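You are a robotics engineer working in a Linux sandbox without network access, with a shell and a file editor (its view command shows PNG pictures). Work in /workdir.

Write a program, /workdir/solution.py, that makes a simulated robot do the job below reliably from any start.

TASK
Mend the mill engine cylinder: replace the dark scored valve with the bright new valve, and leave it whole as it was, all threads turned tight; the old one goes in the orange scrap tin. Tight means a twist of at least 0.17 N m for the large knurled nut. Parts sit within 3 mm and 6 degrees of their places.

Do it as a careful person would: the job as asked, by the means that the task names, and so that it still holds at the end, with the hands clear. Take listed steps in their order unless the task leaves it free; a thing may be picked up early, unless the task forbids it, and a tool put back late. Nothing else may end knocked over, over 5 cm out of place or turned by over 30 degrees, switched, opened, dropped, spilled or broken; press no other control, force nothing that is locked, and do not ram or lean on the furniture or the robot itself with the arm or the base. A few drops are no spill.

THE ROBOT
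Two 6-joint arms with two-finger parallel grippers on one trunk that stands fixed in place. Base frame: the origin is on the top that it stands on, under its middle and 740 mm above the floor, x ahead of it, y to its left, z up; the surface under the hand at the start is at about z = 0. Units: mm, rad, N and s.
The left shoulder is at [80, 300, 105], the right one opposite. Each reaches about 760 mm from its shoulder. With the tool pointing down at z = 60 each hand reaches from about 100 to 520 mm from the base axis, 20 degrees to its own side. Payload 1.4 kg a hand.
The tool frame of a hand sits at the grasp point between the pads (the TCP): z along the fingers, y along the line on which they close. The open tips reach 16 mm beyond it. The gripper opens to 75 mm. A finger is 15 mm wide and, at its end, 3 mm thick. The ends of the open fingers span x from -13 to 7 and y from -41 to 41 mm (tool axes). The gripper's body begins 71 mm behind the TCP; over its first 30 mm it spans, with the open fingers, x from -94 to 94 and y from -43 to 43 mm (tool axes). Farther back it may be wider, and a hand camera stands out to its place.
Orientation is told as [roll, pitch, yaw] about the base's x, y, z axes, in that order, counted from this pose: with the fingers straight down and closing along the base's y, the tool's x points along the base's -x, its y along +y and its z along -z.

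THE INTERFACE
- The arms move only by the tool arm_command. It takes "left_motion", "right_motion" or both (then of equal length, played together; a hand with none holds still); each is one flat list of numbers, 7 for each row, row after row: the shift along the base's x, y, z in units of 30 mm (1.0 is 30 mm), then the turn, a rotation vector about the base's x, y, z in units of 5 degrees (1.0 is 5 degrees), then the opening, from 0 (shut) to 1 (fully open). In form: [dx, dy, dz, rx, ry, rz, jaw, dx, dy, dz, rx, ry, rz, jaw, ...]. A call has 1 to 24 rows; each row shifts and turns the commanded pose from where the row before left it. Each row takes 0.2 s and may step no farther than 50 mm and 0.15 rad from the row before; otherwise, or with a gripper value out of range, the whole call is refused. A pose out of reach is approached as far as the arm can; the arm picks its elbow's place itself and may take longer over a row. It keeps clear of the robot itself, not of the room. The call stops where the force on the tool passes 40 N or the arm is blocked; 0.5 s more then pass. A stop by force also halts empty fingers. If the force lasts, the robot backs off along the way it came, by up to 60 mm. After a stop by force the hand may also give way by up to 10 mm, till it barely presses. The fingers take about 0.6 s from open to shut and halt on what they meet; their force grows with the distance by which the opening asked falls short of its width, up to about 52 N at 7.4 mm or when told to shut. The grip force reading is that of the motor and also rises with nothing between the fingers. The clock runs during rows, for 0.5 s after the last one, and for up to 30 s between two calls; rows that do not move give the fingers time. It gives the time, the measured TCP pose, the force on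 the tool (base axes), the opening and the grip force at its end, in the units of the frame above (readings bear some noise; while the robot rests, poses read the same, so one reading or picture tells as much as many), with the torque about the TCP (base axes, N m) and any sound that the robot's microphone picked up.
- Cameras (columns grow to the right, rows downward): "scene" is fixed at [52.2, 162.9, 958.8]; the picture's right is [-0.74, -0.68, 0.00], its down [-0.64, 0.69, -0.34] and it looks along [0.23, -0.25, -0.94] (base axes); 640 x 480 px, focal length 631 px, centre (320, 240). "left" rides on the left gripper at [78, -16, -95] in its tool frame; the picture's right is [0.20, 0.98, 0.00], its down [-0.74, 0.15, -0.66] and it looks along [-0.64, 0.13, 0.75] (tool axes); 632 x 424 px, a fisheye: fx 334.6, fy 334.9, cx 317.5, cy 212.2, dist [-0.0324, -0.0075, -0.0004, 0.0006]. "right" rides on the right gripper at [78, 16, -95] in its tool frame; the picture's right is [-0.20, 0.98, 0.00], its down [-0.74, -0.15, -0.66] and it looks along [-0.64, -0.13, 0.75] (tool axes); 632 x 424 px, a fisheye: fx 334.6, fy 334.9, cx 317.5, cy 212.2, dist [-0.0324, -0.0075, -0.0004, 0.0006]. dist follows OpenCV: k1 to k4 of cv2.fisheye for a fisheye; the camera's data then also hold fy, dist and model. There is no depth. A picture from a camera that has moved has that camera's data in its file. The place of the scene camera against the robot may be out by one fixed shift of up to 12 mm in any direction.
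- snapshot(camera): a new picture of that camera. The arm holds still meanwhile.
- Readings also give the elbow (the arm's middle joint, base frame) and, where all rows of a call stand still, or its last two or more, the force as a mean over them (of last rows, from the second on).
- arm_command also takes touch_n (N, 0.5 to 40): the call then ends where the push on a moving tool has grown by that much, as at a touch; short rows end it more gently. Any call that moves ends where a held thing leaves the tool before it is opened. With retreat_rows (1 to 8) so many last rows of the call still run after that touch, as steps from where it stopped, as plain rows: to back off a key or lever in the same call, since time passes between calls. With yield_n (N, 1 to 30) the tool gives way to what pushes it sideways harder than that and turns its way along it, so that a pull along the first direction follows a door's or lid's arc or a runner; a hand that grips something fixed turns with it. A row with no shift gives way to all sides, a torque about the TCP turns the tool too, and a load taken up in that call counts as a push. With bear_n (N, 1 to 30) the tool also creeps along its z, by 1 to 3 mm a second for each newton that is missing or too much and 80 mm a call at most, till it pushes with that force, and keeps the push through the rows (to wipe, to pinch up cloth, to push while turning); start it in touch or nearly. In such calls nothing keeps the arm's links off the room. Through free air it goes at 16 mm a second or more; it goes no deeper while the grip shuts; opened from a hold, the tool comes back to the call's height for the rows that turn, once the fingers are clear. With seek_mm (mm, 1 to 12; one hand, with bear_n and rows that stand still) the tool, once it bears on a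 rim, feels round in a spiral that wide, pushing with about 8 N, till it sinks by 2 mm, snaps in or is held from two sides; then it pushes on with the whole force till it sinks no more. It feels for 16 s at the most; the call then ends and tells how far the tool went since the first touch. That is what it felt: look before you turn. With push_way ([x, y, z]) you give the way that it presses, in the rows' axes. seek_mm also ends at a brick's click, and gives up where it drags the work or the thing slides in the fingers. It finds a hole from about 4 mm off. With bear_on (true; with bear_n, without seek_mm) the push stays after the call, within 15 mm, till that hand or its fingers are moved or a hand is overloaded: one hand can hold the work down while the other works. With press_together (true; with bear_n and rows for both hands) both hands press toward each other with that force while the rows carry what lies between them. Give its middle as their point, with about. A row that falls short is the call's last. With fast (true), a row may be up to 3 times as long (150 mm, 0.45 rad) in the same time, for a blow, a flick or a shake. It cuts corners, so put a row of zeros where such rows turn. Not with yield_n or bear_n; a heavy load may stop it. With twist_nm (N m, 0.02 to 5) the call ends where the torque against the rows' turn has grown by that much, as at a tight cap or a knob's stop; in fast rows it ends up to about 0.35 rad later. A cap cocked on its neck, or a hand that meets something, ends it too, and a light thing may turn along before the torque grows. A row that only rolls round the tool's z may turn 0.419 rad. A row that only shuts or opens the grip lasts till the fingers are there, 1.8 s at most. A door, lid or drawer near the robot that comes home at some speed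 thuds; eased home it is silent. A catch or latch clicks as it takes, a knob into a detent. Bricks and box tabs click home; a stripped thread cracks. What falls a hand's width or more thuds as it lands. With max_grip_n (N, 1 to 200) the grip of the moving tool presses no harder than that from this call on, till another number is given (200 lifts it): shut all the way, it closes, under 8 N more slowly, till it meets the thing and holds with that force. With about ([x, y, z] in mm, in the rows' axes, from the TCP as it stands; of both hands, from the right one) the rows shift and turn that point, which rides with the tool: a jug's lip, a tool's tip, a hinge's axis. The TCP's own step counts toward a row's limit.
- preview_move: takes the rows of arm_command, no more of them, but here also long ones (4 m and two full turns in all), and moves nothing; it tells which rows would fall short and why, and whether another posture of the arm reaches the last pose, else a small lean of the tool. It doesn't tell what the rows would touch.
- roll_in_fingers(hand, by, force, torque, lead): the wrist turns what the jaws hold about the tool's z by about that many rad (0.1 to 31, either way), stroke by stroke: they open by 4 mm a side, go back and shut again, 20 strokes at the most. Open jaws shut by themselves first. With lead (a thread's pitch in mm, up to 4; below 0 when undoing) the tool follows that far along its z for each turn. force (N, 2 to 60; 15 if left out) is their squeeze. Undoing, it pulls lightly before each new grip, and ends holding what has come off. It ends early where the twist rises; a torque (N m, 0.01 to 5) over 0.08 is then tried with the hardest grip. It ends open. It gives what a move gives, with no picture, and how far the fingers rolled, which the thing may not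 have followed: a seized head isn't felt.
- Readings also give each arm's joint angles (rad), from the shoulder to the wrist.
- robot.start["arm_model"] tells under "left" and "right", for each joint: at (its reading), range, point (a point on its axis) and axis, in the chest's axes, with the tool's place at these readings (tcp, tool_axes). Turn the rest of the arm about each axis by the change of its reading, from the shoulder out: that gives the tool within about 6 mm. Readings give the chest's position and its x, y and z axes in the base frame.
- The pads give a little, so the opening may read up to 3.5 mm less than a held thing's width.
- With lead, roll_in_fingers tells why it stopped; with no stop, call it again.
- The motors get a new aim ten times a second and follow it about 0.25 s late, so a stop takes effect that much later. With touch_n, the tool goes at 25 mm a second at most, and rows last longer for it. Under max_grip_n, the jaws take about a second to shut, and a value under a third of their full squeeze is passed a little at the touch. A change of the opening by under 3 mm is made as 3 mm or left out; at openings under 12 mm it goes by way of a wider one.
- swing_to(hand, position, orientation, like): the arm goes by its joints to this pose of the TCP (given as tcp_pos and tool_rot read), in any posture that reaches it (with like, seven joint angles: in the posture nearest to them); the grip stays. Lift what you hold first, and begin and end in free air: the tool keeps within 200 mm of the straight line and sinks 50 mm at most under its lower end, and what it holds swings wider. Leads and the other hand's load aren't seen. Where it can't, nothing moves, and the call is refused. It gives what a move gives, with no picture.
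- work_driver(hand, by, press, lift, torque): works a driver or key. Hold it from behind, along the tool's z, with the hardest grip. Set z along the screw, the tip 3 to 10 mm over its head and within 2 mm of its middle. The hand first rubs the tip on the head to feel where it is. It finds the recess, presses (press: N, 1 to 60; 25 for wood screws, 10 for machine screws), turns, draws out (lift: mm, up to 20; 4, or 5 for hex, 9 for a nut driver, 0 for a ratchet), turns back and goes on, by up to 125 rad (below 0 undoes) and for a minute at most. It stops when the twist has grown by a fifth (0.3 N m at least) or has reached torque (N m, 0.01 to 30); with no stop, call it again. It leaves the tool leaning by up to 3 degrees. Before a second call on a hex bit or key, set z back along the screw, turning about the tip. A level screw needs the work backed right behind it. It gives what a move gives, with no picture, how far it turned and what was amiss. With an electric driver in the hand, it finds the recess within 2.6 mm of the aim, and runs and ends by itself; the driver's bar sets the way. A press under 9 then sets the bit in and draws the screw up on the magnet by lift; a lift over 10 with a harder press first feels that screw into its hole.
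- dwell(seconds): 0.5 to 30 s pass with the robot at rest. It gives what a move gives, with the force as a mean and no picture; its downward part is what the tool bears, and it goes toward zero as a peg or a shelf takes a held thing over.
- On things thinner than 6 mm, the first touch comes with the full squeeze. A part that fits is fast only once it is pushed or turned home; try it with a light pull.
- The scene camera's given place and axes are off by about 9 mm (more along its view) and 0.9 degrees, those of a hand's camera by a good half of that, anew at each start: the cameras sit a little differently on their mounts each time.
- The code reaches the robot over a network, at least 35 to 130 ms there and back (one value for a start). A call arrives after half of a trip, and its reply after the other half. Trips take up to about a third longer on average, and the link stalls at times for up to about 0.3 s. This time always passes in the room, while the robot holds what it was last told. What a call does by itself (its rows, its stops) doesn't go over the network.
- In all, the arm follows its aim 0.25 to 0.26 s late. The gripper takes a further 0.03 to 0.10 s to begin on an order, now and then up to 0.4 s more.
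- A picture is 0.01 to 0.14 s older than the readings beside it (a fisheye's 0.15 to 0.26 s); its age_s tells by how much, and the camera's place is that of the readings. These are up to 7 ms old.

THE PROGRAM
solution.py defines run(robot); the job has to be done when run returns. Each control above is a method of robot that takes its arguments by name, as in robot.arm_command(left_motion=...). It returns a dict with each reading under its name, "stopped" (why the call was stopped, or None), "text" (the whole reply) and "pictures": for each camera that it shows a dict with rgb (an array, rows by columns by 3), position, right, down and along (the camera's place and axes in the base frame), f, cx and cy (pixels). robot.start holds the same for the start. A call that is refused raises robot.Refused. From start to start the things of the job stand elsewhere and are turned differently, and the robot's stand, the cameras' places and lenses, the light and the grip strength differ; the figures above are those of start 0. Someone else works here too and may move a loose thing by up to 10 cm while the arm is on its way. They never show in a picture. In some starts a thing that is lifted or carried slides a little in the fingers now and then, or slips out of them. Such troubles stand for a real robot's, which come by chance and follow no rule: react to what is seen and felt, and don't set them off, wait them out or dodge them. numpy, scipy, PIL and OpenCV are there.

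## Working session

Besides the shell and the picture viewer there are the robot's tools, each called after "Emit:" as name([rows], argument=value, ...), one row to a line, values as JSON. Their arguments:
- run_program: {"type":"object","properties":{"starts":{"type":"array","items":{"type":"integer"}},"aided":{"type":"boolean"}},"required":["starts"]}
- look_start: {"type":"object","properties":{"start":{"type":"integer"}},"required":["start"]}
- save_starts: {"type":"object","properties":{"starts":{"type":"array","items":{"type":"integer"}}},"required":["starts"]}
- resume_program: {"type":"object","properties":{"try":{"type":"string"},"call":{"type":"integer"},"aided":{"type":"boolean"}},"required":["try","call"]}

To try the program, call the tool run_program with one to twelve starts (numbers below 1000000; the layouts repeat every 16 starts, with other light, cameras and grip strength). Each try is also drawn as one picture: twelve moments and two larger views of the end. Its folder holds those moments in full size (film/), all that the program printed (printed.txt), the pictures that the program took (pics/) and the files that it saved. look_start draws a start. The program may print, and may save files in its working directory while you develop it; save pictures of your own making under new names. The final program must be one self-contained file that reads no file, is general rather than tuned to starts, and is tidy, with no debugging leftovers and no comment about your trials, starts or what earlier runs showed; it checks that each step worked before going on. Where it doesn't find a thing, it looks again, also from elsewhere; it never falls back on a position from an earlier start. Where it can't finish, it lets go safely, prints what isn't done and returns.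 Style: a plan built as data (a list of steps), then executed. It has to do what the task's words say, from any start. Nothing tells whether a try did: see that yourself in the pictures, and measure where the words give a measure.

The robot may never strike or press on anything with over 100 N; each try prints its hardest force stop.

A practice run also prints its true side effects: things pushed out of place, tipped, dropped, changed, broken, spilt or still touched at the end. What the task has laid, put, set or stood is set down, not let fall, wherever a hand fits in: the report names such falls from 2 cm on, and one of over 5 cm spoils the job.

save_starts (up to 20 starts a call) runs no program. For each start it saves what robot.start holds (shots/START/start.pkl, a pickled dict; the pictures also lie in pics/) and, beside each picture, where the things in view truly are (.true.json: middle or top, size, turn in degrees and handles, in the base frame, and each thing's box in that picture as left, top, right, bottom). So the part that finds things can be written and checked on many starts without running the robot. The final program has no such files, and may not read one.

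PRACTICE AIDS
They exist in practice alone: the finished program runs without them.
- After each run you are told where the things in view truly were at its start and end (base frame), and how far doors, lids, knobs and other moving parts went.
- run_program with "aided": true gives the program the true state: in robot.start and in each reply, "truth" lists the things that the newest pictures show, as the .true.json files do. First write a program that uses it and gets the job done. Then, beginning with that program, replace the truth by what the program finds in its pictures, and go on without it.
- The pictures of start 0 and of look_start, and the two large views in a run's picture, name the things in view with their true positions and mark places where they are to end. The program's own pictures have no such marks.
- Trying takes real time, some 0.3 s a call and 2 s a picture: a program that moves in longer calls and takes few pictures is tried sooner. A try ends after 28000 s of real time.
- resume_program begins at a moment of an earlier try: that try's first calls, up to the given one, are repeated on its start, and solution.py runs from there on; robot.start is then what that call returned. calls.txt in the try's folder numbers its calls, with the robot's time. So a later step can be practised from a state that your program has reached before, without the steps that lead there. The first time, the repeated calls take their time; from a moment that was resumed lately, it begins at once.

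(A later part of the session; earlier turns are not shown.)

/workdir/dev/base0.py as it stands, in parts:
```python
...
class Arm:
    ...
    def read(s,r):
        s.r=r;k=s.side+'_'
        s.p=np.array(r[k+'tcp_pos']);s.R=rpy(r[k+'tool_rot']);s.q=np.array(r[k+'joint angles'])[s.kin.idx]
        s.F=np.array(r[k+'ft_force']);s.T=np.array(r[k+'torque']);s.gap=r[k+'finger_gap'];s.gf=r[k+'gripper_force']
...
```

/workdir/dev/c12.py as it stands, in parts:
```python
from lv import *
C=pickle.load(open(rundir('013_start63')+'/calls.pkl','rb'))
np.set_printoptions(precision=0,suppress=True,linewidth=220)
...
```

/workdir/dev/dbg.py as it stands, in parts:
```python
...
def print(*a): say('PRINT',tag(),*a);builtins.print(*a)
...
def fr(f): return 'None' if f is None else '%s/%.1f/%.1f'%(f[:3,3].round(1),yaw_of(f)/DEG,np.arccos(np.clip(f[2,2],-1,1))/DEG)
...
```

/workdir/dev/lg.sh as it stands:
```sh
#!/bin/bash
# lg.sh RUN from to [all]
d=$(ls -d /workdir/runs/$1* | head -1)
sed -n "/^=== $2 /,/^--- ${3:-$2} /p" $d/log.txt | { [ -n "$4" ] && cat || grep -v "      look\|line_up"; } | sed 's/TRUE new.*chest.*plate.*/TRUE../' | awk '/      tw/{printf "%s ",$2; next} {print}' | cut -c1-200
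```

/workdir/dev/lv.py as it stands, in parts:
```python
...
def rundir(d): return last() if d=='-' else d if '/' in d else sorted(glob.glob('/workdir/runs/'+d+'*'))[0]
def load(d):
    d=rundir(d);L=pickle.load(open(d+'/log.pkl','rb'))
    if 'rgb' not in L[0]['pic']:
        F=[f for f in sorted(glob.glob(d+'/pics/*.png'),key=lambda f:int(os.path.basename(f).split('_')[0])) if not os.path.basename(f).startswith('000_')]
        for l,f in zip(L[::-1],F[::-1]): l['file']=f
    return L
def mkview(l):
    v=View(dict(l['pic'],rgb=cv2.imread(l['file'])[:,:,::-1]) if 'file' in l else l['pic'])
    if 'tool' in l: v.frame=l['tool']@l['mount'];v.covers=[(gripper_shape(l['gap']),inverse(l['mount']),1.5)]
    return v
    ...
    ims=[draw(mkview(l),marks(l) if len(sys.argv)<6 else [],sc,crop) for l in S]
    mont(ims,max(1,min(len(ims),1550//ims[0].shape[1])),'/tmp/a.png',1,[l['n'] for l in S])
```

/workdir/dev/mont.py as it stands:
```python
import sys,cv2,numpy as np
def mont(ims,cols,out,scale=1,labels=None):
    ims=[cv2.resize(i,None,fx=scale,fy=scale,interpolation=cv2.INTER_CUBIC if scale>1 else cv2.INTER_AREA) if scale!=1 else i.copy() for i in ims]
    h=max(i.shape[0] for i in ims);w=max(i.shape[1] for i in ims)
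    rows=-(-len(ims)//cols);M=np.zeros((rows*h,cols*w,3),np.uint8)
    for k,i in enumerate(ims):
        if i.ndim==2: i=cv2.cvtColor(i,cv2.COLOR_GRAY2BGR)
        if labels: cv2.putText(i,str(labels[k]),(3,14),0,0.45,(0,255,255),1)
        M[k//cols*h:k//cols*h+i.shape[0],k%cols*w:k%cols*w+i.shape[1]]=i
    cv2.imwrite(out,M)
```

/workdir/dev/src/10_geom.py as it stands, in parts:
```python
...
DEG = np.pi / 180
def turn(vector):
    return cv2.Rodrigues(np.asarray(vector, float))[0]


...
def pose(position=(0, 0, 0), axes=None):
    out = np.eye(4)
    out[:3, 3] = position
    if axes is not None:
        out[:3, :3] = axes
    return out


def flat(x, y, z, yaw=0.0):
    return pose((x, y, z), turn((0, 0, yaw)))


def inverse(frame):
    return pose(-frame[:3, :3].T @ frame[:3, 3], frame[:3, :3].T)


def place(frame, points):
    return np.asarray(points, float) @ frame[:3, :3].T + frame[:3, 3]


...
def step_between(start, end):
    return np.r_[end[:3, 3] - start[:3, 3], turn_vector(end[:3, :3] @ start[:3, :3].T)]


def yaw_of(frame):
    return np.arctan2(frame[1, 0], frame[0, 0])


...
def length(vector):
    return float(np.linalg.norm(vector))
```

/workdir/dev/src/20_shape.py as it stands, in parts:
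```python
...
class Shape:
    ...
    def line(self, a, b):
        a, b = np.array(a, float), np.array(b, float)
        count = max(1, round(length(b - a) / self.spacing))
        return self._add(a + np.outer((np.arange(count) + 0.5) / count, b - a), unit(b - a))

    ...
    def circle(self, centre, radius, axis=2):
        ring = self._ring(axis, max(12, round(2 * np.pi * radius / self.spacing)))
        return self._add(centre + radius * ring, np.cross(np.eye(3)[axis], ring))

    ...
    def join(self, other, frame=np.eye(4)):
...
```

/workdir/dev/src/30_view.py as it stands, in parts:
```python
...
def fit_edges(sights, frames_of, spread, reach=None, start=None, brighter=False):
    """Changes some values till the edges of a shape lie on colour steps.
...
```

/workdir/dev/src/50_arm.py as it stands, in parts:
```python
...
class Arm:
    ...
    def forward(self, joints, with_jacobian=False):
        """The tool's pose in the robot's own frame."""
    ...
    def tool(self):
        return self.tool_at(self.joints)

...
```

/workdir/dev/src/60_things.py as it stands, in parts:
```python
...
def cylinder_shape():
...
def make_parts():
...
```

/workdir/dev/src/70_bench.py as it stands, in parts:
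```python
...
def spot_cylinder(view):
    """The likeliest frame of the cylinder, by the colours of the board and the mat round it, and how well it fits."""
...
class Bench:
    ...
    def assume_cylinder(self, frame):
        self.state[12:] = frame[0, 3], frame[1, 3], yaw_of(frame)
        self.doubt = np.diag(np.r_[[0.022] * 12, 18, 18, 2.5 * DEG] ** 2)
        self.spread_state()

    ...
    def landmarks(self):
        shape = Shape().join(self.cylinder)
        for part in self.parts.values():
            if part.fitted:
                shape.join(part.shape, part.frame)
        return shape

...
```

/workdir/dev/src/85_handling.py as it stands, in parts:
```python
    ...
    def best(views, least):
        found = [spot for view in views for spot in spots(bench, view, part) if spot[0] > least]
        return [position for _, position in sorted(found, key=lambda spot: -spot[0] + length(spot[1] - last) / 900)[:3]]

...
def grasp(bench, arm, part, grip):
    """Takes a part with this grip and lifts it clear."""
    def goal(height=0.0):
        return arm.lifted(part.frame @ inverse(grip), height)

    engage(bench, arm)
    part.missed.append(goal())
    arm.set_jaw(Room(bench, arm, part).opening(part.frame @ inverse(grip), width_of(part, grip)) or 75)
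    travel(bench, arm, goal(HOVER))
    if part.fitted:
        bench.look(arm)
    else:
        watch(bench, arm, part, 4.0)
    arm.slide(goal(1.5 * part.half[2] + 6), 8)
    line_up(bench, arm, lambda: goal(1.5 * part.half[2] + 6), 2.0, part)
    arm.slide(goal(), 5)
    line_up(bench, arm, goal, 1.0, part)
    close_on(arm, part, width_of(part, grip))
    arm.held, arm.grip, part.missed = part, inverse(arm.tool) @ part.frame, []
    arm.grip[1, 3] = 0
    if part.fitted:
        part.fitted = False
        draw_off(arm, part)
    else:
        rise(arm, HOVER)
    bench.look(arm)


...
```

```bash
cd /workdir/dev; for d in ../runs/01[123]_start*; do echo -n "$(basename $d) "; sed -n '/^=== 0 /,/^--- 0 /p' $d/log.txt | grep "look" | head -3 | awk '{printf "%s ",$5}'; grep -- "^--- 1[23] \|^--- [0-9]* False" $d/log.txt | tail -1 | sed 's/.*cyl \[/[/; s/TRUE.*//'; done; cat dv.py | head -40
```

```text
011_start0 011_start1 011_start11 011_start15 011_start2 012_start17 0.72 0.65 0.61 [238.6 118.2] -91.7 off [ 25  11 -11   3   9  22   0   0   0   0   0   0] 
012_start18 0.69 0.72 0.64 [291.9  72.9] -89.9 off [-11  16 -17  23  -2  35   0   0   0   0   0   0] 
012_start21 0.68 0.62 0.63 [293.4  70.5] -91.1 off [  3  21 -26   7  -6  -7   0   0   0   0   0   0] 
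012_start25 0.71 0.73 0.65 [297.8  80. ] -88.4 off [-39   9  -7  13 -14  16   0   0   0   0   0   0] 
013_start48 0.72 0.75 0.61 [248.8  33.7] -87.9 off [-39  13  -9  30  35 -41  36  10 -18 -65  -2  49] 
013_start51 0.73 0.73 0.64 [290.7  59. ] -94.2 off [ 66   2 -15 -53   3 -10 -41  23  -6  58 -35  39] 
013_start52 0.67 0.63 0.72 [281.1  59.6] -93.2 off [ 46  11 -18   8 -15  32   0   0   0   0   0   0] 
013_start53 0.68 0.62 0.61 [293.5  72.5] -90.6 off [  0  14 -20   4  -6  -5  12  14 -21   9  41 -32] 
013_start55 0.70 0.69 0.59 013_start56 0.71 0.51 0.75 [300.5  68.4] -90.9 off [ -9  27 -36  -6  -6  71 -12  -6   6 -17  20  -5] 
013_start58 0.72 0.65 0.76 [301.3 130.4] -88.5 off [-35  24 -23   2  10 -19   0   0   0   0   0   0] 
013_start59 0.63 0.69 0.58 [190.9  25.6] -91.3 off [ 19   9  -7  -2  45 -53 -16  19 -16  26  -8 -38] 
013_start60 0.67 0.70 0.57 [283.3  76.7] -90.0 off [  4   9  -9  44  23 -38  33 -39  54 -42   8  36] 
013_start61 0.66 0.65 0.57 [287.2  78.2] -89.5 off [-16   6  -4  30  -5 -48  25   4  -6   1  31 -13] 
013_start62 0.46 0.36 0.36 [220.2 127.8] -88.9 off [  4   9 -27  62 -85  63   0   0   0   0   0   0] 
013_start63 0.71 0.67 0.75 [250.5 168.2] -91.8 off [ 20   9 -17 -34   9  40   0   0   0   0   0   0] 
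import glob,pickle,os,sys,json,time
import numpy as np
np.set_printoptions(precision=2,suppress=True,linewidth=220)
for f in sorted(glob.glob('/workdir/dev/src/*.py')): exec(compile(open(f).read(),f,'exec'),globals())
from mont import mont
def draw(view,items,scale=2,crop=None,gamma=0.75):
    im=(255*(view.rgb[:,:,::-1]/255.)**gamma).astype(np.uint8)
    im=cv2.resize(im,None,fx=scale,fy=scale,interpolation=cv2.INTER_CUBIC)
    cols=[(0,0,255),(0,255,0),(255,0,255),(255,255,0),(0,255,255),(255,0,0)]
    for k,px in enumerate(items):
        for a in px:
            x,y=((a+.5)*scale).astype(int);im[max(y-1,0):max(y+1,0),max(x-1,0):max(x+1,0)]=cols[k%6]
    if crop is not None:
        x0,y0,x1,y1=[int(max(0,c)*scale) for c in crop];im=im[y0:y1,x0:x1]
    return im
def epx(view,shape,fc,covers=()): return view.pixels(place(fc,view.edges(shape,fc,covers)[0]))
def truth(s,name):
    return [t for t in json.load(open(f'/workdir/shots/{s}/pics/000_scene.true.json'))['things'] if t['name']==name and 'centre' in t]
```

```bash
cd /workdir/dev; cat > c13.py <<'E'
from lv import *
import time
def setup(run):
    d=rundir(run);S=pickle.load(open(d+'/states.pkl','rb'));L=load(run)
    S=pickle.loads(S[0][1]);B=object.__new__(Bench);B.parts=make_parts();B.cylinder=cylinder_shape();B.clutter=[];B.arms=[];B.state=np.zeros(15)
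    for dd in S['arms']:
        A=object.__new__(Arm);vars(A).update(dd);B.arms.append(A)
    i=next(i for i,l in enumerate(L) if 'parts' in l);return B,L[i-1],L[i:i+3]
def first(B,l0,l,frame=None):
    A=B.arms[0 if l['side']=='left' else 1];A.joints=l['joints'];A.mount=l['mount']
    return A,mkview(l)
if __name__=='__main__':
  for run in sys.argv[1:]:
    B,l0,ls=setup(run);l=ls[0];A,v=first(B,l0,l)
    v0=mkview(l0);v0.frame=A.forward(l0['joints'])@l0['mount'];f0,sc=spot_cylinder(v0);print(run,'spot',f0[:2,3],yaw_of(f0)/DEG,sc)
    B.assume_cylinder(f0);own=slice(0,6);edges=functools.partial(v.edges,B.landmarks());root=np.linalg.cholesky(B.doubt)
    def frames_of(values):
        state=B.state+root@values[:15];tool=A.forward(A.joints+state[own]+values[15:]);return [inverse(tool@A.mount)@flat(state[12],state[13],0,state[14])]
    spread=np.r_[np.ones(15),B.PASSING_ERROR];rng=np.random.default_rng(0)
    for k in range(14):
        t=time.time();fit=fit_edges([(v,edges)],frames_of,spread,start=spread*rng.normal(size=21)*(0.7 if k else 0))
        print('%.2f'%fit.agree,fit.count,(fit.values[:15]).round(1)[[0,1,2,3,4,5,12,13,14]],'%.2fs'%(time.time()-t))
E
python c13.py 013_start62 013_start56
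```

```text
013_start62 spot [266. 138.] -90.00000000000001 0.4518383129222973
0.46 795 [-0.2  0.3  0.5 -1.2 -0.2  0.4  1.1 -0.1 -0.8] 0.25s
0.73 828 [-0.  -0.7 -0.  -3.4  0.8  0.3  2.5 -0.8 -0.7] 0.23s
0.35 811 [-0.4 -0.2 -0.2 -0.8 -1.2  0.3 -0.1 -0.4 -0.6] 0.21s
0.34 825 [-0.5 -0.7 -0.8  1.2 -2.2  0.3 -0.7 -0.3 -0.5] 0.22s
0.46 796 [-0.2  0.3  0.5 -1.2 -0.2  0.4  1.1 -0.1 -0.8] 0.22s
0.47 834 [ 0.  -0.7 -0.2 -2.7  1.3  0.4  2.4 -0.1 -0.8] 0.23s
0.32 740 [-0.8  0.3 -0.2  1.9 -3.2  0.3 -2.5 -0.1 -0.6] 0.20s
0.32 740 [-0.8  0.3 -0.2  1.9 -3.2  0.3 -2.5 -0.1 -0.6] 0.21s
0.51 783 [-0.2  0.7  0.9 -2.4  0.4  0.4  1.4 -0.3 -0.8] 0.23s
0.35 811 [-0.4 -0.2 -0.2 -0.8 -1.2  0.3 -0.1 -0.4 -0.6] 0.23s
0.43 822 [-0.3 -0.6 -0.5  2.5 -1.5  0.4 -0.1  0.3 -0.7] 0.23s
0.44 805 [-0.2  0.1  0.3 -0.2 -0.5  0.4  0.8 -0.  -0.8] 0.20s
0.51 783 [-0.2  0.7  0.9 -2.4  0.4  0.4  1.4 -0.3 -0.8] 0.23s
0.34 824 [-0.5 -0.7 -0.8  1.2 -2.2  0.3 -0.8 -0.3 -0.5] 0.23s
013_start56 spot [290.  78.] -96.0 1.1319185014204545
0.71 811 [ 0.  -0.  -0.  -0.7 -0.4 -0.1  0.2 -0.4  0.2] 0.22s
0.71 811 [ 0.  -0.  -0.  -0.7 -0.4 -0.1  0.2 -0.4  0.2] 0.22s
0.71 811 [ 0.  -0.  -0.  -0.7 -0.4 -0.1  0.2 -0.4  0.2] 0.22s
0.71 811 [ 0.  -0.  -0.  -0.7 -0.4 -0.1  0.2 -0.4  0.2] 0.25s
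0.71 811 [ 0.  -0.  -0.  -0.7 -0.4 -0.1  0.2 -0.4  0.2] 0.22s
0.71 811 [ 0.  -0.  -0.  -0.7 -0.4 -0.1  0.2 -0.4  0.2] 0.22s
0.33 838 [-0.5  0.  -0.1  2.9 -2.9 -0.1 -2.6  0.3  0.2] 0.24s
0.34 838 [-0.5  0.  -0.1  2.9 -2.9 -0.1 -2.6  0.3  0.2] 0.25s
0.71 811 [ 0.  -0.  -0.  -0.7 -0.4 -0.1  0.2 -0.4  0.2] 0.24s
0.71 811 [ 0.  -0.  -0.  -0.7 -0.4 -0.1  0.2 -0.4  0.2] 0.26s
0.71 811 [ 0.  -0.  -0.  -0.7 -0.4 -0.1  0.2 -0.4  0.2] 0.24s
0.71 811 [ 0.  -0.  -0.  -0.7 -0.4 -0.1  0.2 -0.4  0.2] 0.25s
0.71 811 [ 0.  -0.  -0.  -0.7 -0.4 -0.1  0.2 -0.4  0.2] 0.23s
0.71 811 [ 0.  -0.  -0.  -0.7 -0.4 -0.1  0.2 -0.4  0.2] 0.24s
```

```bash
cd /workdir/dev; cat > c14.py <<'E'
from c13 import *
runs=[os.path.basename(d) for d in sorted(glob.glob('/workdir/runs/01[23]_start*'))]
SD=np.array([25,20,20,40,30,40])*1e-3
def one(run):
    out=[]
    B,l0,ls=setup(run);l=ls[0];A,v=first(B,l0,l);rng=np.random.default_rng(1)
    truthoff=l['after'] if run!='013_start62' else np.array([0,-15,0,-75,18,7])*1e-3
    W=inverse(l['root']) if run!='013_start62' else flat(311,124,0,-91.7*DEG)
    edges=functools.partial(v.edges,B.landmarks())
    for trial in range(5):
        B.assume_cylinder(flat(W[0,3]+rng.normal()*16,W[1,3]+rng.normal()*16,0,yaw_of(W)+rng.normal()*2.5*DEG))
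        J=l['joints']+truthoff+rng.normal(size=6)*SD*1.2
        B.doubt=np.diag(np.r_[SD,SD,18,18,2.5*DEG]**2);root=np.linalg.cholesky(B.doubt)
        def frames_of(values):
            state=B.state+root@values[:15];tool=A.forward(J+state[:6]+values[15:]);return [inverse(tool@A.mount)@flat(state[12],state[13],0,state[14])]
        spread=np.r_[np.ones(15),B.PASSING_ERROR];best=None
        for k in range(40):
            start=spread*rng.normal(size=21)*(1 if k else 0)
            if k%2==0 and k and MODE: start=best.values+0.6*start
            fit=fit_edges([(v,edges)],frames_of,spread,start=start)
            if best is None or fit.agree>best.agree: best=fit
            if best.agree>0.58: break
        e=step_between(inverse(frames_of(best.values)[0]),inverse(W)@A.forward(l['joints']+truthoff)@A.mount)
        out.append((k+1,round(best.agree,2),round(length(e[:3]),1)))
    return run,out
MODE=int(sys.argv[1])
import multiprocessing as mp
with mp.Pool(2) as p:
    for r in p.imap(one,runs): print(*r)
E
OMP_NUM_THREADS=1 OPENBLAS_NUM_THREADS=1 python c14.py 0;OMP_NUM_THREADS=1 OPENBLAS_NUM_THREADS=1 python c14.py 1
```

```text
012_start17 [(1, 0.72, 0.0), (23, 0.72, 0.0), (12, 0.72, 0.0), (2, 0.72, 0.0), (8, 0.72, 0.0)]
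012_start18 [(1, 0.69, 0.0), (23, 0.69, 0.0), (34, 0.69, 0.0), (1, 0.69, 0.0), (1, 0.69, 0.0)]
012_start21 [(1, 0.68, 0.0), (23, 0.68, 0.0), (34, 0.68, 0.0), (1, 0.68, 0.0), (1, 0.68, 0.0)]
012_start25 [(1, 0.71, 0.0), (23, 0.71, 0.0), (11, 0.71, 0.0), (3, 0.71, 0.0), (8, 0.71, 0.0)]
013_start48 [(1, 0.72, 0.0), (39, 0.72, 0.0), (2, 0.72, 0.0), (1, 0.72, 0.0), (5, 0.72, 0.0)]
013_start51 [(1, 0.73, 0.0), (23, 0.73, 0.0), (12, 0.73, 0.0), (2, 0.73, 0.0), (8, 0.73, 0.0)]
013_start52 [(1, 0.67, 0.0), (23, 0.67, 0.0), (12, 0.67, 0.0), (2, 0.67, 0.0), (8, 0.67, 0.0)]
013_start53 [(1, 0.68, 0.0), (23, 0.68, 0.0), (34, 0.68, 0.0), (1, 0.68, 0.0), (1, 0.68, 0.0)]
013_start55 [(1, 0.7, 0.0), (23, 0.7, 0.0), (4, 0.7, 0.0), (2, 0.7, 0.0), (1, 0.7, 0.0)]
013_start56 [(1, 0.71, 0.0), (39, 0.71, 0.0), (2, 0.71, 0.0), (1, 0.71, 0.0), (5, 0.71, 0.0)]
013_start58 [(1, 0.72, 0.0), (5, 0.71, 0.0), (1, 0.71, 0.0), (1, 0.71, 0.0), (1, 0.71, 0.0)]
013_start59 [(1, 0.63, 0.0), (39, 0.63, 0.0), (2, 0.63, 0.0), (2, 0.63, 0.0), (1, 0.63, 0.0)]
013_start60 [(1, 0.67, 0.0), (23, 0.67, 0.0), (2, 0.67, 0.9), (1, 0.67, 0.0), (6, 0.67, 0.0)]
013_start61 [(1, 0.66, 0.0), (23, 0.66, 0.0), (10, 0.66, 0.0), (1, 0.66, 0.0), (1, 0.66, 0.0)]
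013_start62 [(1, 0.73, 0.8), (23, 0.73, 0.8), (11, 0.73, 0.8), (1, 0.73, 0.8), (1, 0.73, 0.8)]
013_start63 [(1, 0.71, 0.0), (5, 0.71, 0.0), (1, 0.71, 0.0), (1, 0.71, 0.0), (1, 0.71, 0.0)]
012_start17 [(1, 0.72, 0.0), (7, 0.72, 0.0), (1, 0.72, 0.0), (1, 0.72, 0.0), (1, 0.72, 0.0)]
012_start18 [(1, 0.69, 0.0), (17, 0.69, 0.0), (1, 0.69, 0.0), (3, 0.69, 0.0), (1, 0.69, 0.0)]
012_start21 [(1, 0.68, 0.0), (11, 0.68, 0.0), (2, 0.68, 0.0), (1, 0.68, 0.0), (20, 0.68, 0.0)]
012_start25 [(1, 0.71, 0.0), (11, 0.71, 0.0), (1, 0.71, 0.0), (1, 0.71, 0.0), (1, 0.71, 0.0)]
013_start48 [(1, 0.72, 0.0), (23, 0.72, 0.0), (3, 0.72, 0.0), (10, 0.72, 0.0), (1, 0.72, 0.0)]
013_start51 [(1, 0.73, 0.0), (11, 0.73, 0.0), (1, 0.73, 0.0), (1, 0.73, 0.0), (1, 0.73, 0.0)]
013_start52 [(1, 0.67, 0.0), (11, 0.67, 0.0), (1, 0.67, 0.0), (1, 0.67, 0.0), (1, 0.67, 0.0)]
013_start53 [(1, 0.68, 0.0), (11, 0.68, 0.0), (1, 0.68, 0.0), (1, 0.68, 0.0), (1, 0.68, 0.0)]
013_start55 [(1, 0.7, 0.0), (11, 0.7, 0.0), (1, 0.7, 0.0), (1, 0.7, 0.0), (1, 0.7, 0.0)]
013_start56 [(1, 0.71, 0.0), (11, 0.71, 0.0), (1, 0.71, 0.0), (1, 0.71, 0.0), (1, 0.71, 0.0)]
013_start58 [(1, 0.72, 0.0), (11, 0.71, 0.0), (1, 0.71, 0.0), (1, 0.71, 0.0), (1, 0.72, 0.0)]
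013_start59 [(1, 0.63, 0.0), (40, 0.3, 49.6), (6, 0.63, 0.0), (7, 0.63, 0.0), (8, 0.63, 0.0)]
013_start60 [(1, 0.67, 0.0), (11, 0.67, 0.0), (1, 0.67, 0.0), (1, 0.67, 0.0), (1, 0.67, 0.0)]
013_start61 [(1, 0.66, 0.0), (40, 0.32, 47.3), (6, 0.66, 0.0), (3, 0.66, 0.0), (1, 0.66, 0.0)]
013_start62 [(1, 0.73, 0.8), (9, 0.73, 0.8), (3, 0.73, 0.8), (1, 0.73, 0.8), (1, 0.73, 0.8)]
013_start63 [(1, 0.71, 0.0), (11, 0.71, 0.0), (1, 0.71, 0.0), (1, 0.71, 0.0), (2, 0.71, 0.0)]
```

```bash
cd /workdir/dev; for d in ../runs/01[23]_start*; do echo -n "$(basename $d) "; grep "      look" $d/log.txt | awk '{n++; if($5<0.1)z++; else if($5<0.45)l++; else if($5<0.55)m++} END{print n,"zero",z+0,"low",l+0,"mid",m+0}'; done; ./lg.sh 013_start48 7 7 | cut -c1-200 | head -60
```

```text
012_start17 147 zero 0 low 0 mid 8
012_start18 144 zero 0 low 3 mid 5
012_start21 80 zero 0 low 3 mid 6
012_start25 141 zero 0 low 1 mid 10
013_start48 100 zero 7 low 5 mid 4
013_start51 199 zero 0 low 4 mid 5
013_start52 161 zero 0 low 21 mid 10
013_start53 208 zero 2 low 19 mid 19
013_start55 296 zero 0 low 5 mid 15
013_start56 168 zero 0 low 14 mid 7
013_start58 272 zero 0 low 0 mid 4
013_start59 165 zero 0 low 7 mid 17
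013_start60 223 zero 2 low 17 mid 16
013_start61 156 zero 0 low 0 mid 5
013_start62 18 zero 10 low 7 mid 1
013_start63 52 zero 0 low 0 mid 14
=== 7 put_back new valve #284 t=371 real 500
    calibrate_mount #292 t=384 0.63 [ 6.1  2.6 -8.9  0.   0.2 -0.1]
    work_out_pose #304 t=408 2 [234.9  -4.   22. ]/155.6/1.0 0.59
    work_out_pose #304 t=408 2 [239.1  -4.8  19.4]/87.4/81.7 0.55
  inspect #304 t=408 new valve [235.   -5.   20.5] right [234.9  -4.   20.5]/-24.4/0.0 TRUE new[234,-4,21]/156/0
    watch #308 t=426 new valve [234.8  -4.6  19.9]/-23.6/1.6 TRUE new[234,-4,21]/156/0
    watch #310 t=428 new valve [234.8  -4.1  19.8]/-23.6/1.4 TRUE new[234,-4,21]/156/0
    watch #314 t=431 new valve [233.2   0.9  21. ]/-23.5/1.9 TRUE new[234,-4,21]/156/0
    watch #320 t=436 new valve [235.8  -1.6  19.1]/-24.2/0.2 TRUE new[234,-4,21]/156/0
    watch #326 t=441 new valve [235.4  -3.9  19.9]/-25.0/0.9 TRUE new[235,-4,21]/155/0
    watch #332 t=446 new valve [236.6  -4.1  18.9]/-26.1/1.7 TRUE new[235,-4,21]/155/0
    watch #337 t=450 new valve [235.4  -4.   20. ]/-25.3/1.2 TRUE new[235,-4,21]/155/0
    close_on #342 t=455 l p[233.3  -9.1  28.3] z[ 8.4 17.8] yaw65 F[ 0.  1. 17.] Tz-0.04 gap23.2/52 TRUE new[235,-4,21]/154/0
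  grasp #344 t=456 new valve l p[234.3  -8.1  28.8] z[ 8.5 18.2] yaw65 F[0. 3. 3.] Tz0.00 gap23.2/52 TRUE new[235,-4,21]/154/0
    touch_down #350 t=477 -1.9 l p[-130.6  163.8   27.6] z[-20.1   3.1] yaw159 F[ 1. -0.  5.] Tz0.02 gap23.2/52 [-134.8  164.7   18.7]/68.7/4.7 TRUE new[-131,167,22]/-112/4
    let_go #351 t=478 l p[-123.7  179.1   19.4] z[-24.3  -6.1] yaw158 F[-3.  2.  5.] Tz0.02 gap37.2/2
   !#352 stopped in row 3 (left hand): the force on the tool passed its limit at 40 N (the readings are from after the stop); the commanded pose is now the measured one ['stops so far: 1, the hardest 
  put_down #352 t=479 RAISED the left hand was stopped on its way
  relay #352 t=479 RAISED the left hand was stopped on its way
  insert #352 t=479 RAISED the left hand was stopped on its way
PRINT #352 t=479 put_back: the left hand was stopped on its way
   !#353 None ['stops so far: 1, the hardest at 40 N']
    let_go #353 t=480 l p[-121.3  183.    21.2] z[-24.6  -6. ] yaw156 F[-4.  2. 10.] Tz0.00 gap54.0/0
   !#354 None ['stops so far: 1, the hardest at 40 N']
   !#355 None ['stops so far: 1, the hardest at 40 N']
   !#356 None ['stops so far: 1, the hardest at 40 N']
    watch #357 t=487 RAISED the new valve is not where it should be
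  grasp #357 t=487 RAISED the new valve is not where it should be
  insert #357 t=487 RAISED the new valve is not where it should be
PRINT #357 t=487 put_back: the new valve is not where it should be
   !#358 None ['left hand out of reach, approached as far as the arm can: row 2 (row 2: joint 4 at its end (1 is at the shoulder); short by 5.0 mm and 0.052 rad)', 'stops so far: 1, the hardest at 40 
    let_go #358 t=488 l p[-126.4  203.    91.3] z[11.9 -6. ] yaw75 F[-2.  0. -1.] Tz0.03 gap58.1/0
   !#359 None ['stops so far: 1, the hardest at 40 N']
   !#360 None ['stops so far: 1, the hardest at 40 N']
   !#361 None ['stops so far: 1, the hardest at 40 N']
  inspect #362 t=494 new valve [-134.8  164.7   20.5] None [-134.8  164.7   20.5]/68.7/0.0 TRUE new[-113,217,9]/-102/0
   !#363 None ['stops so far: 1, the hardest at 40 N']
   !#365 None ['stops so far: 1, the hardest at 40 N']
   !#367 None ['left hand out of reach, approached as far as the arm can: row 2 (row 2: joint 4 at its end (1 is at the shoulder); short by 19.0 mm and 0.035 rad)', 'stops so far: 1, the hardest at 40
  inspect #367 t=504 RAISED the left hand was stopped on its way
PRINT #367 t=504 put_back: the left hand was stopped on its way
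   !#368 None ['stops so far: 1, the hardest at 40 N']
  inspect #369 t=509 new valve [-134.8  164.7   20.5] None [-134.8  164.7   20.5]/68.7/0.0 TRUE new[-113,217,9]/-102/0
   !#370 None ['stops so far: 1, the hardest at 40 N']
   !#372 None ['stops so far: 1, the hardest at 40 N']
   !#374 None ['stops so far: 1, the hardest at 40 N']
    work_out_pose #375 t=521 2 [-419.2  -64.6    5.4]/88.1/179.0 0.35
  inspect #375 t=521 new valve [-412.5  -62.5    8.5] None [-134.8  164.7   20.5]/68.7/0.0 TRUE new[-113,217,9]/-102/0
   !#376 None ['stops so far: 1, the hardest at 40 N']
   !#378 None ['stops so far: 1, the hardest at 40 N']
   !#380 None ['stops so far: 1, the hardest at 40 N']
    work_out_pose #381 t=534 2 [-433.8  131.4   10.2]/-113.6/78.4 0.42
  inspect #381 t=534 new valve [-410.   105.     8.5] None [-134.8  164.7   20.5]/68.7/0.0 TRUE new[-113,217,9]/-102/0
   !#382 None ['stops so far: 1, the hardest at 40 N']
   !#384 None ['stops so far: 1, the hardest at 40 N']
   !#386 None ['stops so far: 1, the hardest at 40 N']
    work_out_pose #387 t=547 2 [-417.8  -63.8   15. ]/85.5/91.4 0.37
  inspect #387 t=547 new valve [-420.    -7.5    8.5] None [-134.8  164.7   20.5]/68.7/0.0 TRUE new[-113,217,9]/-102/0
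   !#388 None ['stops so far: 1, the hardest at 40 N']
   !#389 None ['stops so far: 1, the hardest at 40 N']
```

```bash
cd /workdir/dev; cat > cl.py <<'E'
from lv import *
C=pickle.load(open(rundir(sys.argv[1])+'/calls.pkl','rb'));a,b=int(sys.argv[2]),int(sys.argv[3])
np.set_printoptions(precision=0,suppress=True,linewidth=220)
def I(x): return str(np.round(x).astype(int).tolist()).replace(' ','')
for c in C:
    if a<=c['n']<=b:
        by=[x for x in c['by'] if x not in('g','play','follow')][-3:]
        print(c['n'],c['side'][0],'/'.join(by),c['r'],'dAim',I((c['aim']-c['aim0'])*1e3),'dj',I((c['j']-c['j0'])*1e3),'lag',I((c['aim']-c['j'])*1e3),'sag',I(c['sag']*1e3),'F',I(c['F']))
E
python cl.py 013_start48 304 353 | cut -c1-220
```

```text
305 r engage/retire/travel True dAim [-606,-577,-581,71,-6,673] dj [-625,-574,-563,53,-32,650] lag [27,-2,-9,10,22,18] sag [0,0,0,0,0,0] F [1,2,-1]
306 l relay/grasp/set_jaw True dAim [0,0,0,0,0,0] dj [11,-4,8,2,11,-1] lag [27,5,-4,5,25,14] sag [-1,3,-13,4,1,0] F [1,0,0]
307 l relay/grasp/travel True dAim [1281,1518,-690,-139,268,813] dj [1307,1495,-653,-143,288,823] lag [0,28,-40,10,5,4] sag [-1,3,-13,4,1,0] F [0,2,-1]
309 l relay/grasp/slide True dAim [-5,-40,145,-112,-2,16] dj [-2,-5,114,-101,0,16] lag [-3,-6,-10,-1,4,4] sag [-1,3,-13,4,1,0] F [1,-4,0]
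311 l grasp/line_up/settle True dAim [-5,0,-14,13,-8,-14] dj [-3,3,-4,5,0,-1] lag [-6,-9,-20,8,-5,-9] sag [-1,3,-13,4,1,0] F [0,1,0]
312 l grasp/line_up/settle True dAim [-2,-2,-2,0,-1,-3] dj [-1,-1,-8,7,-1,-6] lag [-6,-10,-14,1,-5,-7] sag [-1,3,-13,4,1,0] F [0,4,0]
313 l relay/grasp/slide True dAim [-2,362,-600,412,-4,2] dj [-2,278,-487,343,-8,-4] lag [-6,74,-128,70,-1,-1] sag [-1,3,-13,4,1,0] F [-2,3,0]
315 l grasp/line_up/slide True dAim [-2,0,1,-2,14,-12] dj [-2,13,-10,11,6,-7] lag [-6,61,-116,57,7,-7] sag [-1,3,-13,4,1,0] F [0,1,0]
316 l grasp/line_up/settle True dAim [0,30,-30,30,0,13] dj [0,9,-8,10,0,2] lag [-6,83,-139,77,7,4] sag [-1,3,-13,4,1,0] F [1,-2,3]
317 l grasp/line_up/settle True dAim [0,30,-30,30,0,0] dj [0,14,-28,14,0,0] lag [-6,98,-141,93,6,4] sag [-1,69,-129,67,1,0] F [-2,2,1]
318 l grasp/line_up/settle True dAim [0,20,-30,18,0,-10] dj [0,-8,19,-9,-1,-2] lag [-6,126,-189,120,7,-4] sag [-1,84,-131,83,1,0] F [0,-2,6]
319 l grasp/line_up/settle True dAim [0,26,-30,26,0,10] dj [0,14,-26,16,1,4] lag [-6,138,-193,129,7,2] sag [-1,112,-180,110,1,0] F [0,-1,5]
321 l grasp/line_up/slide True dAim [-2,-345,647,-492,-2,-17] dj [-1,-219,443,-310,0,-12] lag [-7,13,11,-53,5,-4] sag [-1,124,-183,119,1,0] F [0,-1,7]
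322 l grasp/line_up/settle True dAim [-1,-30,30,-30,-10,13] dj [-1,-27,40,-67,-3,6] lag [-8,10,1,-15,-1,3] sag [-1,124,-183,119,1,0] F [1,-3,4]
323 l grasp/line_up/settle True dAim [0,-30,30,-30,7,-10] dj [-2,-15,29,-25,2,-1] lag [-6,-5,2,-21,4,-6] sag [-1,24,-9,-5,1,0] F [-1,0,0]
324 l grasp/line_up/settle True dAim [9,-30,30,-30,0,0] dj [4,-19,36,-37,1,0] lag [0,-16,-4,-13,3,-6] sag [-1,9,-8,-11,1,0] F [0,-1,0]
325 l grasp/line_up/settle True dAim [-6,-30,30,-30,-7,0] dj [-3,-32,30,-37,-5,-1] lag [-3,-14,-4,-7,0,-5] sag [-1,-2,-8,-11,1,0] F [1,-3,0]
327 l grasp/line_up/slide True dAim [3,350,-632,481,3,-12] dj [-1,257,-489,391,-4,-13] lag [1,80,-146,84,7,-4] sag [-1,-2,-8,-11,1,0] F [0,-2,0]
328 l grasp/line_up/settle True dAim [5,30,-30,30,5,13] dj [4,26,-32,38,2,4] lag [2,84,-144,76,10,4] sag [-1,-2,-8,-11,1,0] F [-1,2,-1]
329 l grasp/line_up/settle True dAim [0,30,-30,30,3,0] dj [1,21,-40,24,2,6] lag [1,92,-135,82,10,-2] sag [-1,70,-135,66,1,0] F [0,-1,5]
330 l grasp/line_up/settle True dAim [-6,19,-30,21,1,-10] dj [-4,-3,8,-4,-2,-3] lag [-1,115,-173,106,14,-8] sag [-1,78,-135,72,2,0] F [-1,1,2]
331 l grasp/line_up/settle True dAim [6,22,-30,24,3,-3] dj [4,23,-46,24,1,-1] lag [1,113,-157,106,15,-10] sag [-1,101,-163,96,5,0] F [0,2,3]
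333 l grasp/line_up/settle True dAim [3,14,-30,11,-19,-19] dj [0,-36,70,-41,-3,-17] lag [3,163,-257,159,-1,-13] sag [-1,101,-163,97,7,0] F [1,-1,6]
334 l grasp/line_up/settle True dAim [0,30,-30,30,-4,-6] dj [2,12,-22,12,-1,-1] lag [2,181,-265,177,-4,-18] sag [-1,149,-247,149,7,-2] F [1,0,5]
335 l grasp/line_up/settle True dAim [0,30,-30,30,-3,-5] dj [0,-4,9,-7,-2,-9] lag [2,215,-305,214,-6,-15] sag [-1,167,-255,167,4,-7] F [1,-1,8]
336 l grasp/line_up/settle True dAim [0,30,-30,17,-2,15] dj [0,14,-27,16,0,4] lag [2,231,-307,214,-8,-4] sag [-1,201,-295,204,3,-7] F [2,-2,11]
338 l grasp/line_up/settle True dAim [4,10,-25,0,17,17] dj [0,-13,27,-14,1,8] lag [6,254,-360,228,8,4] sag [-1,217,-298,204,1,-7] F [0,2,9]
339 l grasp/line_up/settle True dAim [3,20,-30,0,3,5] dj [3,-9,18,-11,8,3] lag [6,283,-407,239,4,6] sag [-1,240,-350,219,1,-7] F [1,-1,11]
340 l grasp/line_up/settle True dAim [0,27,-1,0,-10,2] dj [1,-5,15,-8,-1,1] lag [5,315,-423,248,-5,7] sag [-1,269,-398,229,1,-5] F [0,5,11]
341 l grasp/line_up/settle True dAim [0,30,0,0,-2,1] dj [0,7,-11,5,-1,-2] lag [5,339,-412,242,-6,10] sag [-1,301,-414,238,1,-4] F [2,1,18]
342 l grasp/close_on/set_jaw True dAim [0,0,0,0,0,0] dj [2,-6,14,-12,0,5] lag [3,345,-426,254,-6,6] sag [-1,325,-414,238,1,-1] F [0,1,17]
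343 l grasp/rise/slide True dAim [1,-314,403,-273,4,0] dj [-1,-3,-6,3,2,0] lag [5,34,-17,-22,-3,6] sag [-1,325,-414,238,1,-1] F [0,3,3]
346 l relay/put_down/travel True dAim [-844,-667,983,118,96,846] dj [-840,-654,975,91,84,844] lag [2,21,-9,5,9,8] sag [-1,325,-414,238,1,-1] F [0,0,0]
348 l relay/put_down/slide True dAim [3,23,121,-157,11,-6] dj [2,45,106,-163,10,2] lag [2,-1,7,11,10,0] sag [-1,325,-414,238,1,-1] F [2,-2,3]
350 l put_down/touch_down/slide True dAim [1,12,23,-35,0,-7] dj [0,-13,22,-49,3,-9] lag [3,24,8,26,7,1] sag [-1,325,-414,238,1,-1] F [1,0,5]
351 l put_down/let_go/set_jaw True dAim [-4,301,-421,212,-7,-2] dj [-1,279,-389,302,-1,-17] lag [0,46,-24,-65,2,16] sag [-1,325,-414,238,1,-1] F [-3,2,5]
352 l relay/put_down/slide False dAim [0,335,-486,366,-1,-35] dj [1,56,-97,64,0,-18] lag [-1,325,-414,238,1,-1] sag [-1,325,-414,238,1,-1] F [3,-2,4]
353 l back_off/let_go/set_jaw True dAim [0,0,0,-232,0,0] dj [2,-25,38,-33,4,-16] lag [-2,350,-451,39,-3,15] sag [-1,325,-414,238,1,-1] F [-4,2,10]
```

```bash
cd /workdir/dev; cat > c15.py <<'E'
from lv import *
from c13 import setup
B,_,_=setup('013_start48');A=B.arms[0]
print(A.limits.T);print(A.home)
for e in np.arange(-0.2,3.2,0.2):
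    j=A.home.copy();j[2]=e;f,J=A.forward(j,True)
    # wrist centre distance
    piv=[];fr=np.eye(4)
    for p,a,an in zip(A.pivots,A.axes,j-A.home):
        piv.append(place(fr,p));l=turn(a*an);fr=fr@pose(p-l@p,l)
    print('%.1f'%e,'%.0f'%length(piv[3]-piv[1]),end=' | ')
print()
C=[]
for d in sorted(glob.glob('/workdir/runs/013_start*')):
    for c in pickle.load(open(d+'/calls.pkl','rb')): c['run']=d[-2:];C.append(c)
T=[c for c in C if c['r'] and ('travel' in c['by'])]
E=np.array([c['j'][2] for c in T]);lag=np.array([c['aim']-c['j'] for c in T])*1e3
for lo in np.arange(0,3.2,0.2):
    m=(E>=lo)&(E<lo+0.2)
    if m.any(): print('%.1f'%lo,m.sum(),lag[m].mean(0).round(),lag[m].std(0).round())
for c in C:
    if c['run']=='48' and c['n'] in(307,309,313,342): print(c['n'],c['j'],c['aim'])
E
python c15.py
```

```text
[[-2.58 -1.54  0.03 -1.54  0.03 -2.06]
 [ 3.02  2.06  3.05  1.54  3.11  2.06]]
[0.01 0.44 1.29 1.42 1.56 0.01]
-0.2 504 | 0.0 513 | 0.2 516 | 0.4 515 | 0.6 508 | 0.8 496 | 1.0 479 | 1.2 458 | 1.4 432 | 1.6 402 | 1.8 367 | 2.0 329 | 2.2 288 | 2.4 244 | 2.6 197 | 2.8 148 | 3.0 99 | 
0.6 36 [ 1.  6. -0. -5.  1. -7.] [ 7. 14. 30. 18.  7. 12.]
0.8 20 [ 1.  9. -3. -5.  2.  1.] [ 6. 11. 32.  9.  7. 14.]
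1.0 56 [11.  7. -7.  0. 15.  8.] [59. 30. 37. 20. 68. 29.]
1.2 119 [-7. 13. -9.  5. -3. -3.] [76. 41. 58. 37. 77. 35.]
1.4 172 [ -7.  10. -11.   7.  -1.  -4.] [37. 51. 76. 47. 26. 27.]
1.6 54 [-3. 14. -6. -1.  3. -0.] [14. 54. 73. 44. 12. 20.]
1.8 82 [-4. 10. -3.  1. -5. -0.] [13. 45. 44. 20. 21. 15.]
2.0 37 [ -4.  23. -14.   1.  -1.  -1.] [ 9. 75. 66. 31.  9. 20.]
2.2 1 [ -1. -11.  18. -16. -11. -15.] [0. 0. 0. 0. 0. 0.]
2.4 2 [ 7.  1. 12. -9.  8. 17.] [2. 0. 3. 5. 3. 2.]
307 [1.28 0.83 0.83 1.05 1.8  0.86] [1.28 0.86 0.79 1.06 1.8  0.86]
309 [1.27 0.83 0.94 0.94 1.8  0.87] [1.27 0.82 0.93 0.94 1.8  0.88]
313 [1.27 1.11 0.45 1.3  1.79 0.86] [1.26 1.18 0.32 1.37 1.79 0.86]
342 [1.28 1.12 0.46 1.28 1.79 0.84] [1.28 1.47 0.04 1.53 1.79 0.84]
```

```bash
cd /workdir/dev; cat > c16.py <<'E'
from lv import *
from c13 import setup
import matplotlib;matplotlib.use('Agg');import matplotlib.pyplot as plt
B,_,_=setup('013_start48');A=B.arms[0]
C=[]
for d in sorted(glob.glob('/workdir/runs/013_start*')):
    for c in pickle.load(open(d+'/calls.pkl','rb')):
        c['run']=int(d[-2:])
        if not(c['run']==48 and c['n']>300) and c['side']=='left': C.append(c)
T=[c for c in C if c['r'] and ('travel' in c['by'] or 'slide' in c['by']) and 'touch_down' not in c['by'] and 'draw_off' not in c['by']]
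fig,ax=plt.subplots(2,6,figsize=(20,9))
for c in T:
    p=np.vstack([c['aim0'],c['path']]);d=np.diff(p,axis=0)
    # last motion run of each joint
    run=np.zeros(6)
    for k in range(6):
        for x in d[::-1,k]:
            if abs(x)<1e-4: continue
            if run[k] and np.sign(x)!=np.sign(run[k]): break
            run[k]+=x
    c['lastrun']=run
X=np.array([c['lastrun'] for c in T])*1e3;Y=np.array([c['aim']-c['j'] for c in T])*1e3;R=np.array([c['run'] for c in T]);tv=np.array(['travel' in c['by'] for c in T])
for k in range(6):
    for r,m in enumerate((tv,~tv)):
        ax[r,k].scatter(np.arcsinh(X[m,k]/20),Y[m,k],c=R[m],s=8,cmap='tab20');ax[r,k].set_ylim(-45,45);ax[r,k].grid()
plt.tight_layout();plt.savefig('/tmp/a.png',dpi=75)
E
python c16.py
```

```text
Traceback (most recent call last):
  File "/workdir/dev/c16.py", line 3, in <module>
    import matplotlib;matplotlib.use('Agg');import matplotlib.pyplot as plt
    ^^^^^^^^^^^^^^^^^
ModuleNotFoundError: No module named 'matplotlib'
```

View /tmp/a.png

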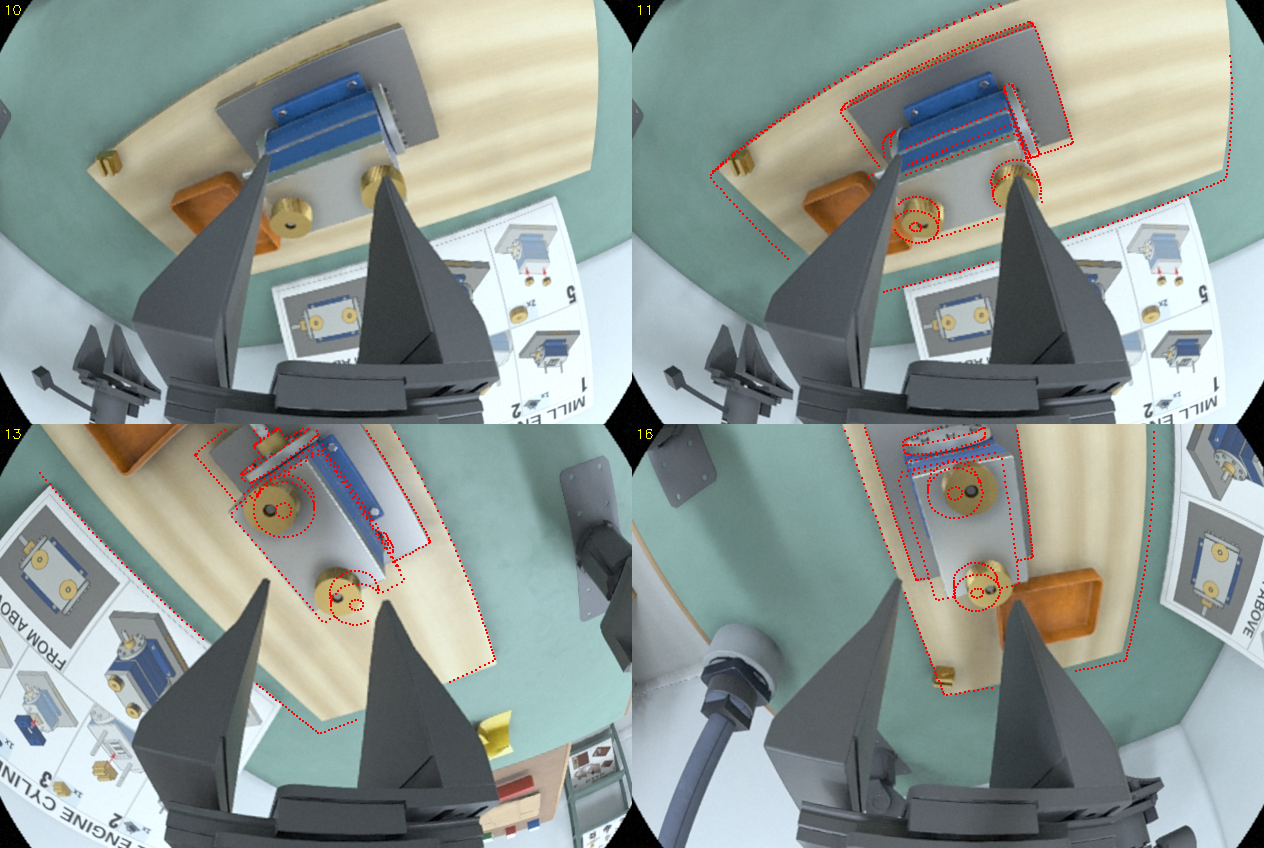

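```bash
cd /workdir/dev; sed -i '/matplotlib/d; /^fig,ax/d' c16.py; python - <<'E'
s=open('/workdir/dev/c16.py').read();i=s.index('for k in range(6):\n    for r,m')
s=s[:i]+'''im=np.full((2*330,6*250,3),255,np.uint8);cols=np.random.default_rng(0).integers(0,220,(100,3)).tolist()
for k in range(6):
    for r,m in enumerate((tv,~tv)):
        x0,y0=125+250*k,165+330*r
        for g in range(-40,41,10): cv2.line(im,(x0-120,y0-4*g),(x0+120,y0-4*g),(0,0,0) if g==0 else (220,220,220))
        for g in(-200,-20,0,20,200): xx=int(x0+22*np.arcsinh(g/20));cv2.line(im,(xx,y0-160),(xx,y0+160),(0,0,0) if g==0 else (220,220,220))
        for x,y,q in zip(X[m,k],Y[m,k],R[m]): cv2.circle(im,(int(x0+22*np.arcsinh(x/20)),int(y0-4*np.clip(y,-41,41))),2,cols[q],-1)
cv2.imwrite('/tmp/a.png',im)
'''
open('/workdir/dev/c16.py','w').write(s)
E
python c16.py
```

```text
(no output)
```

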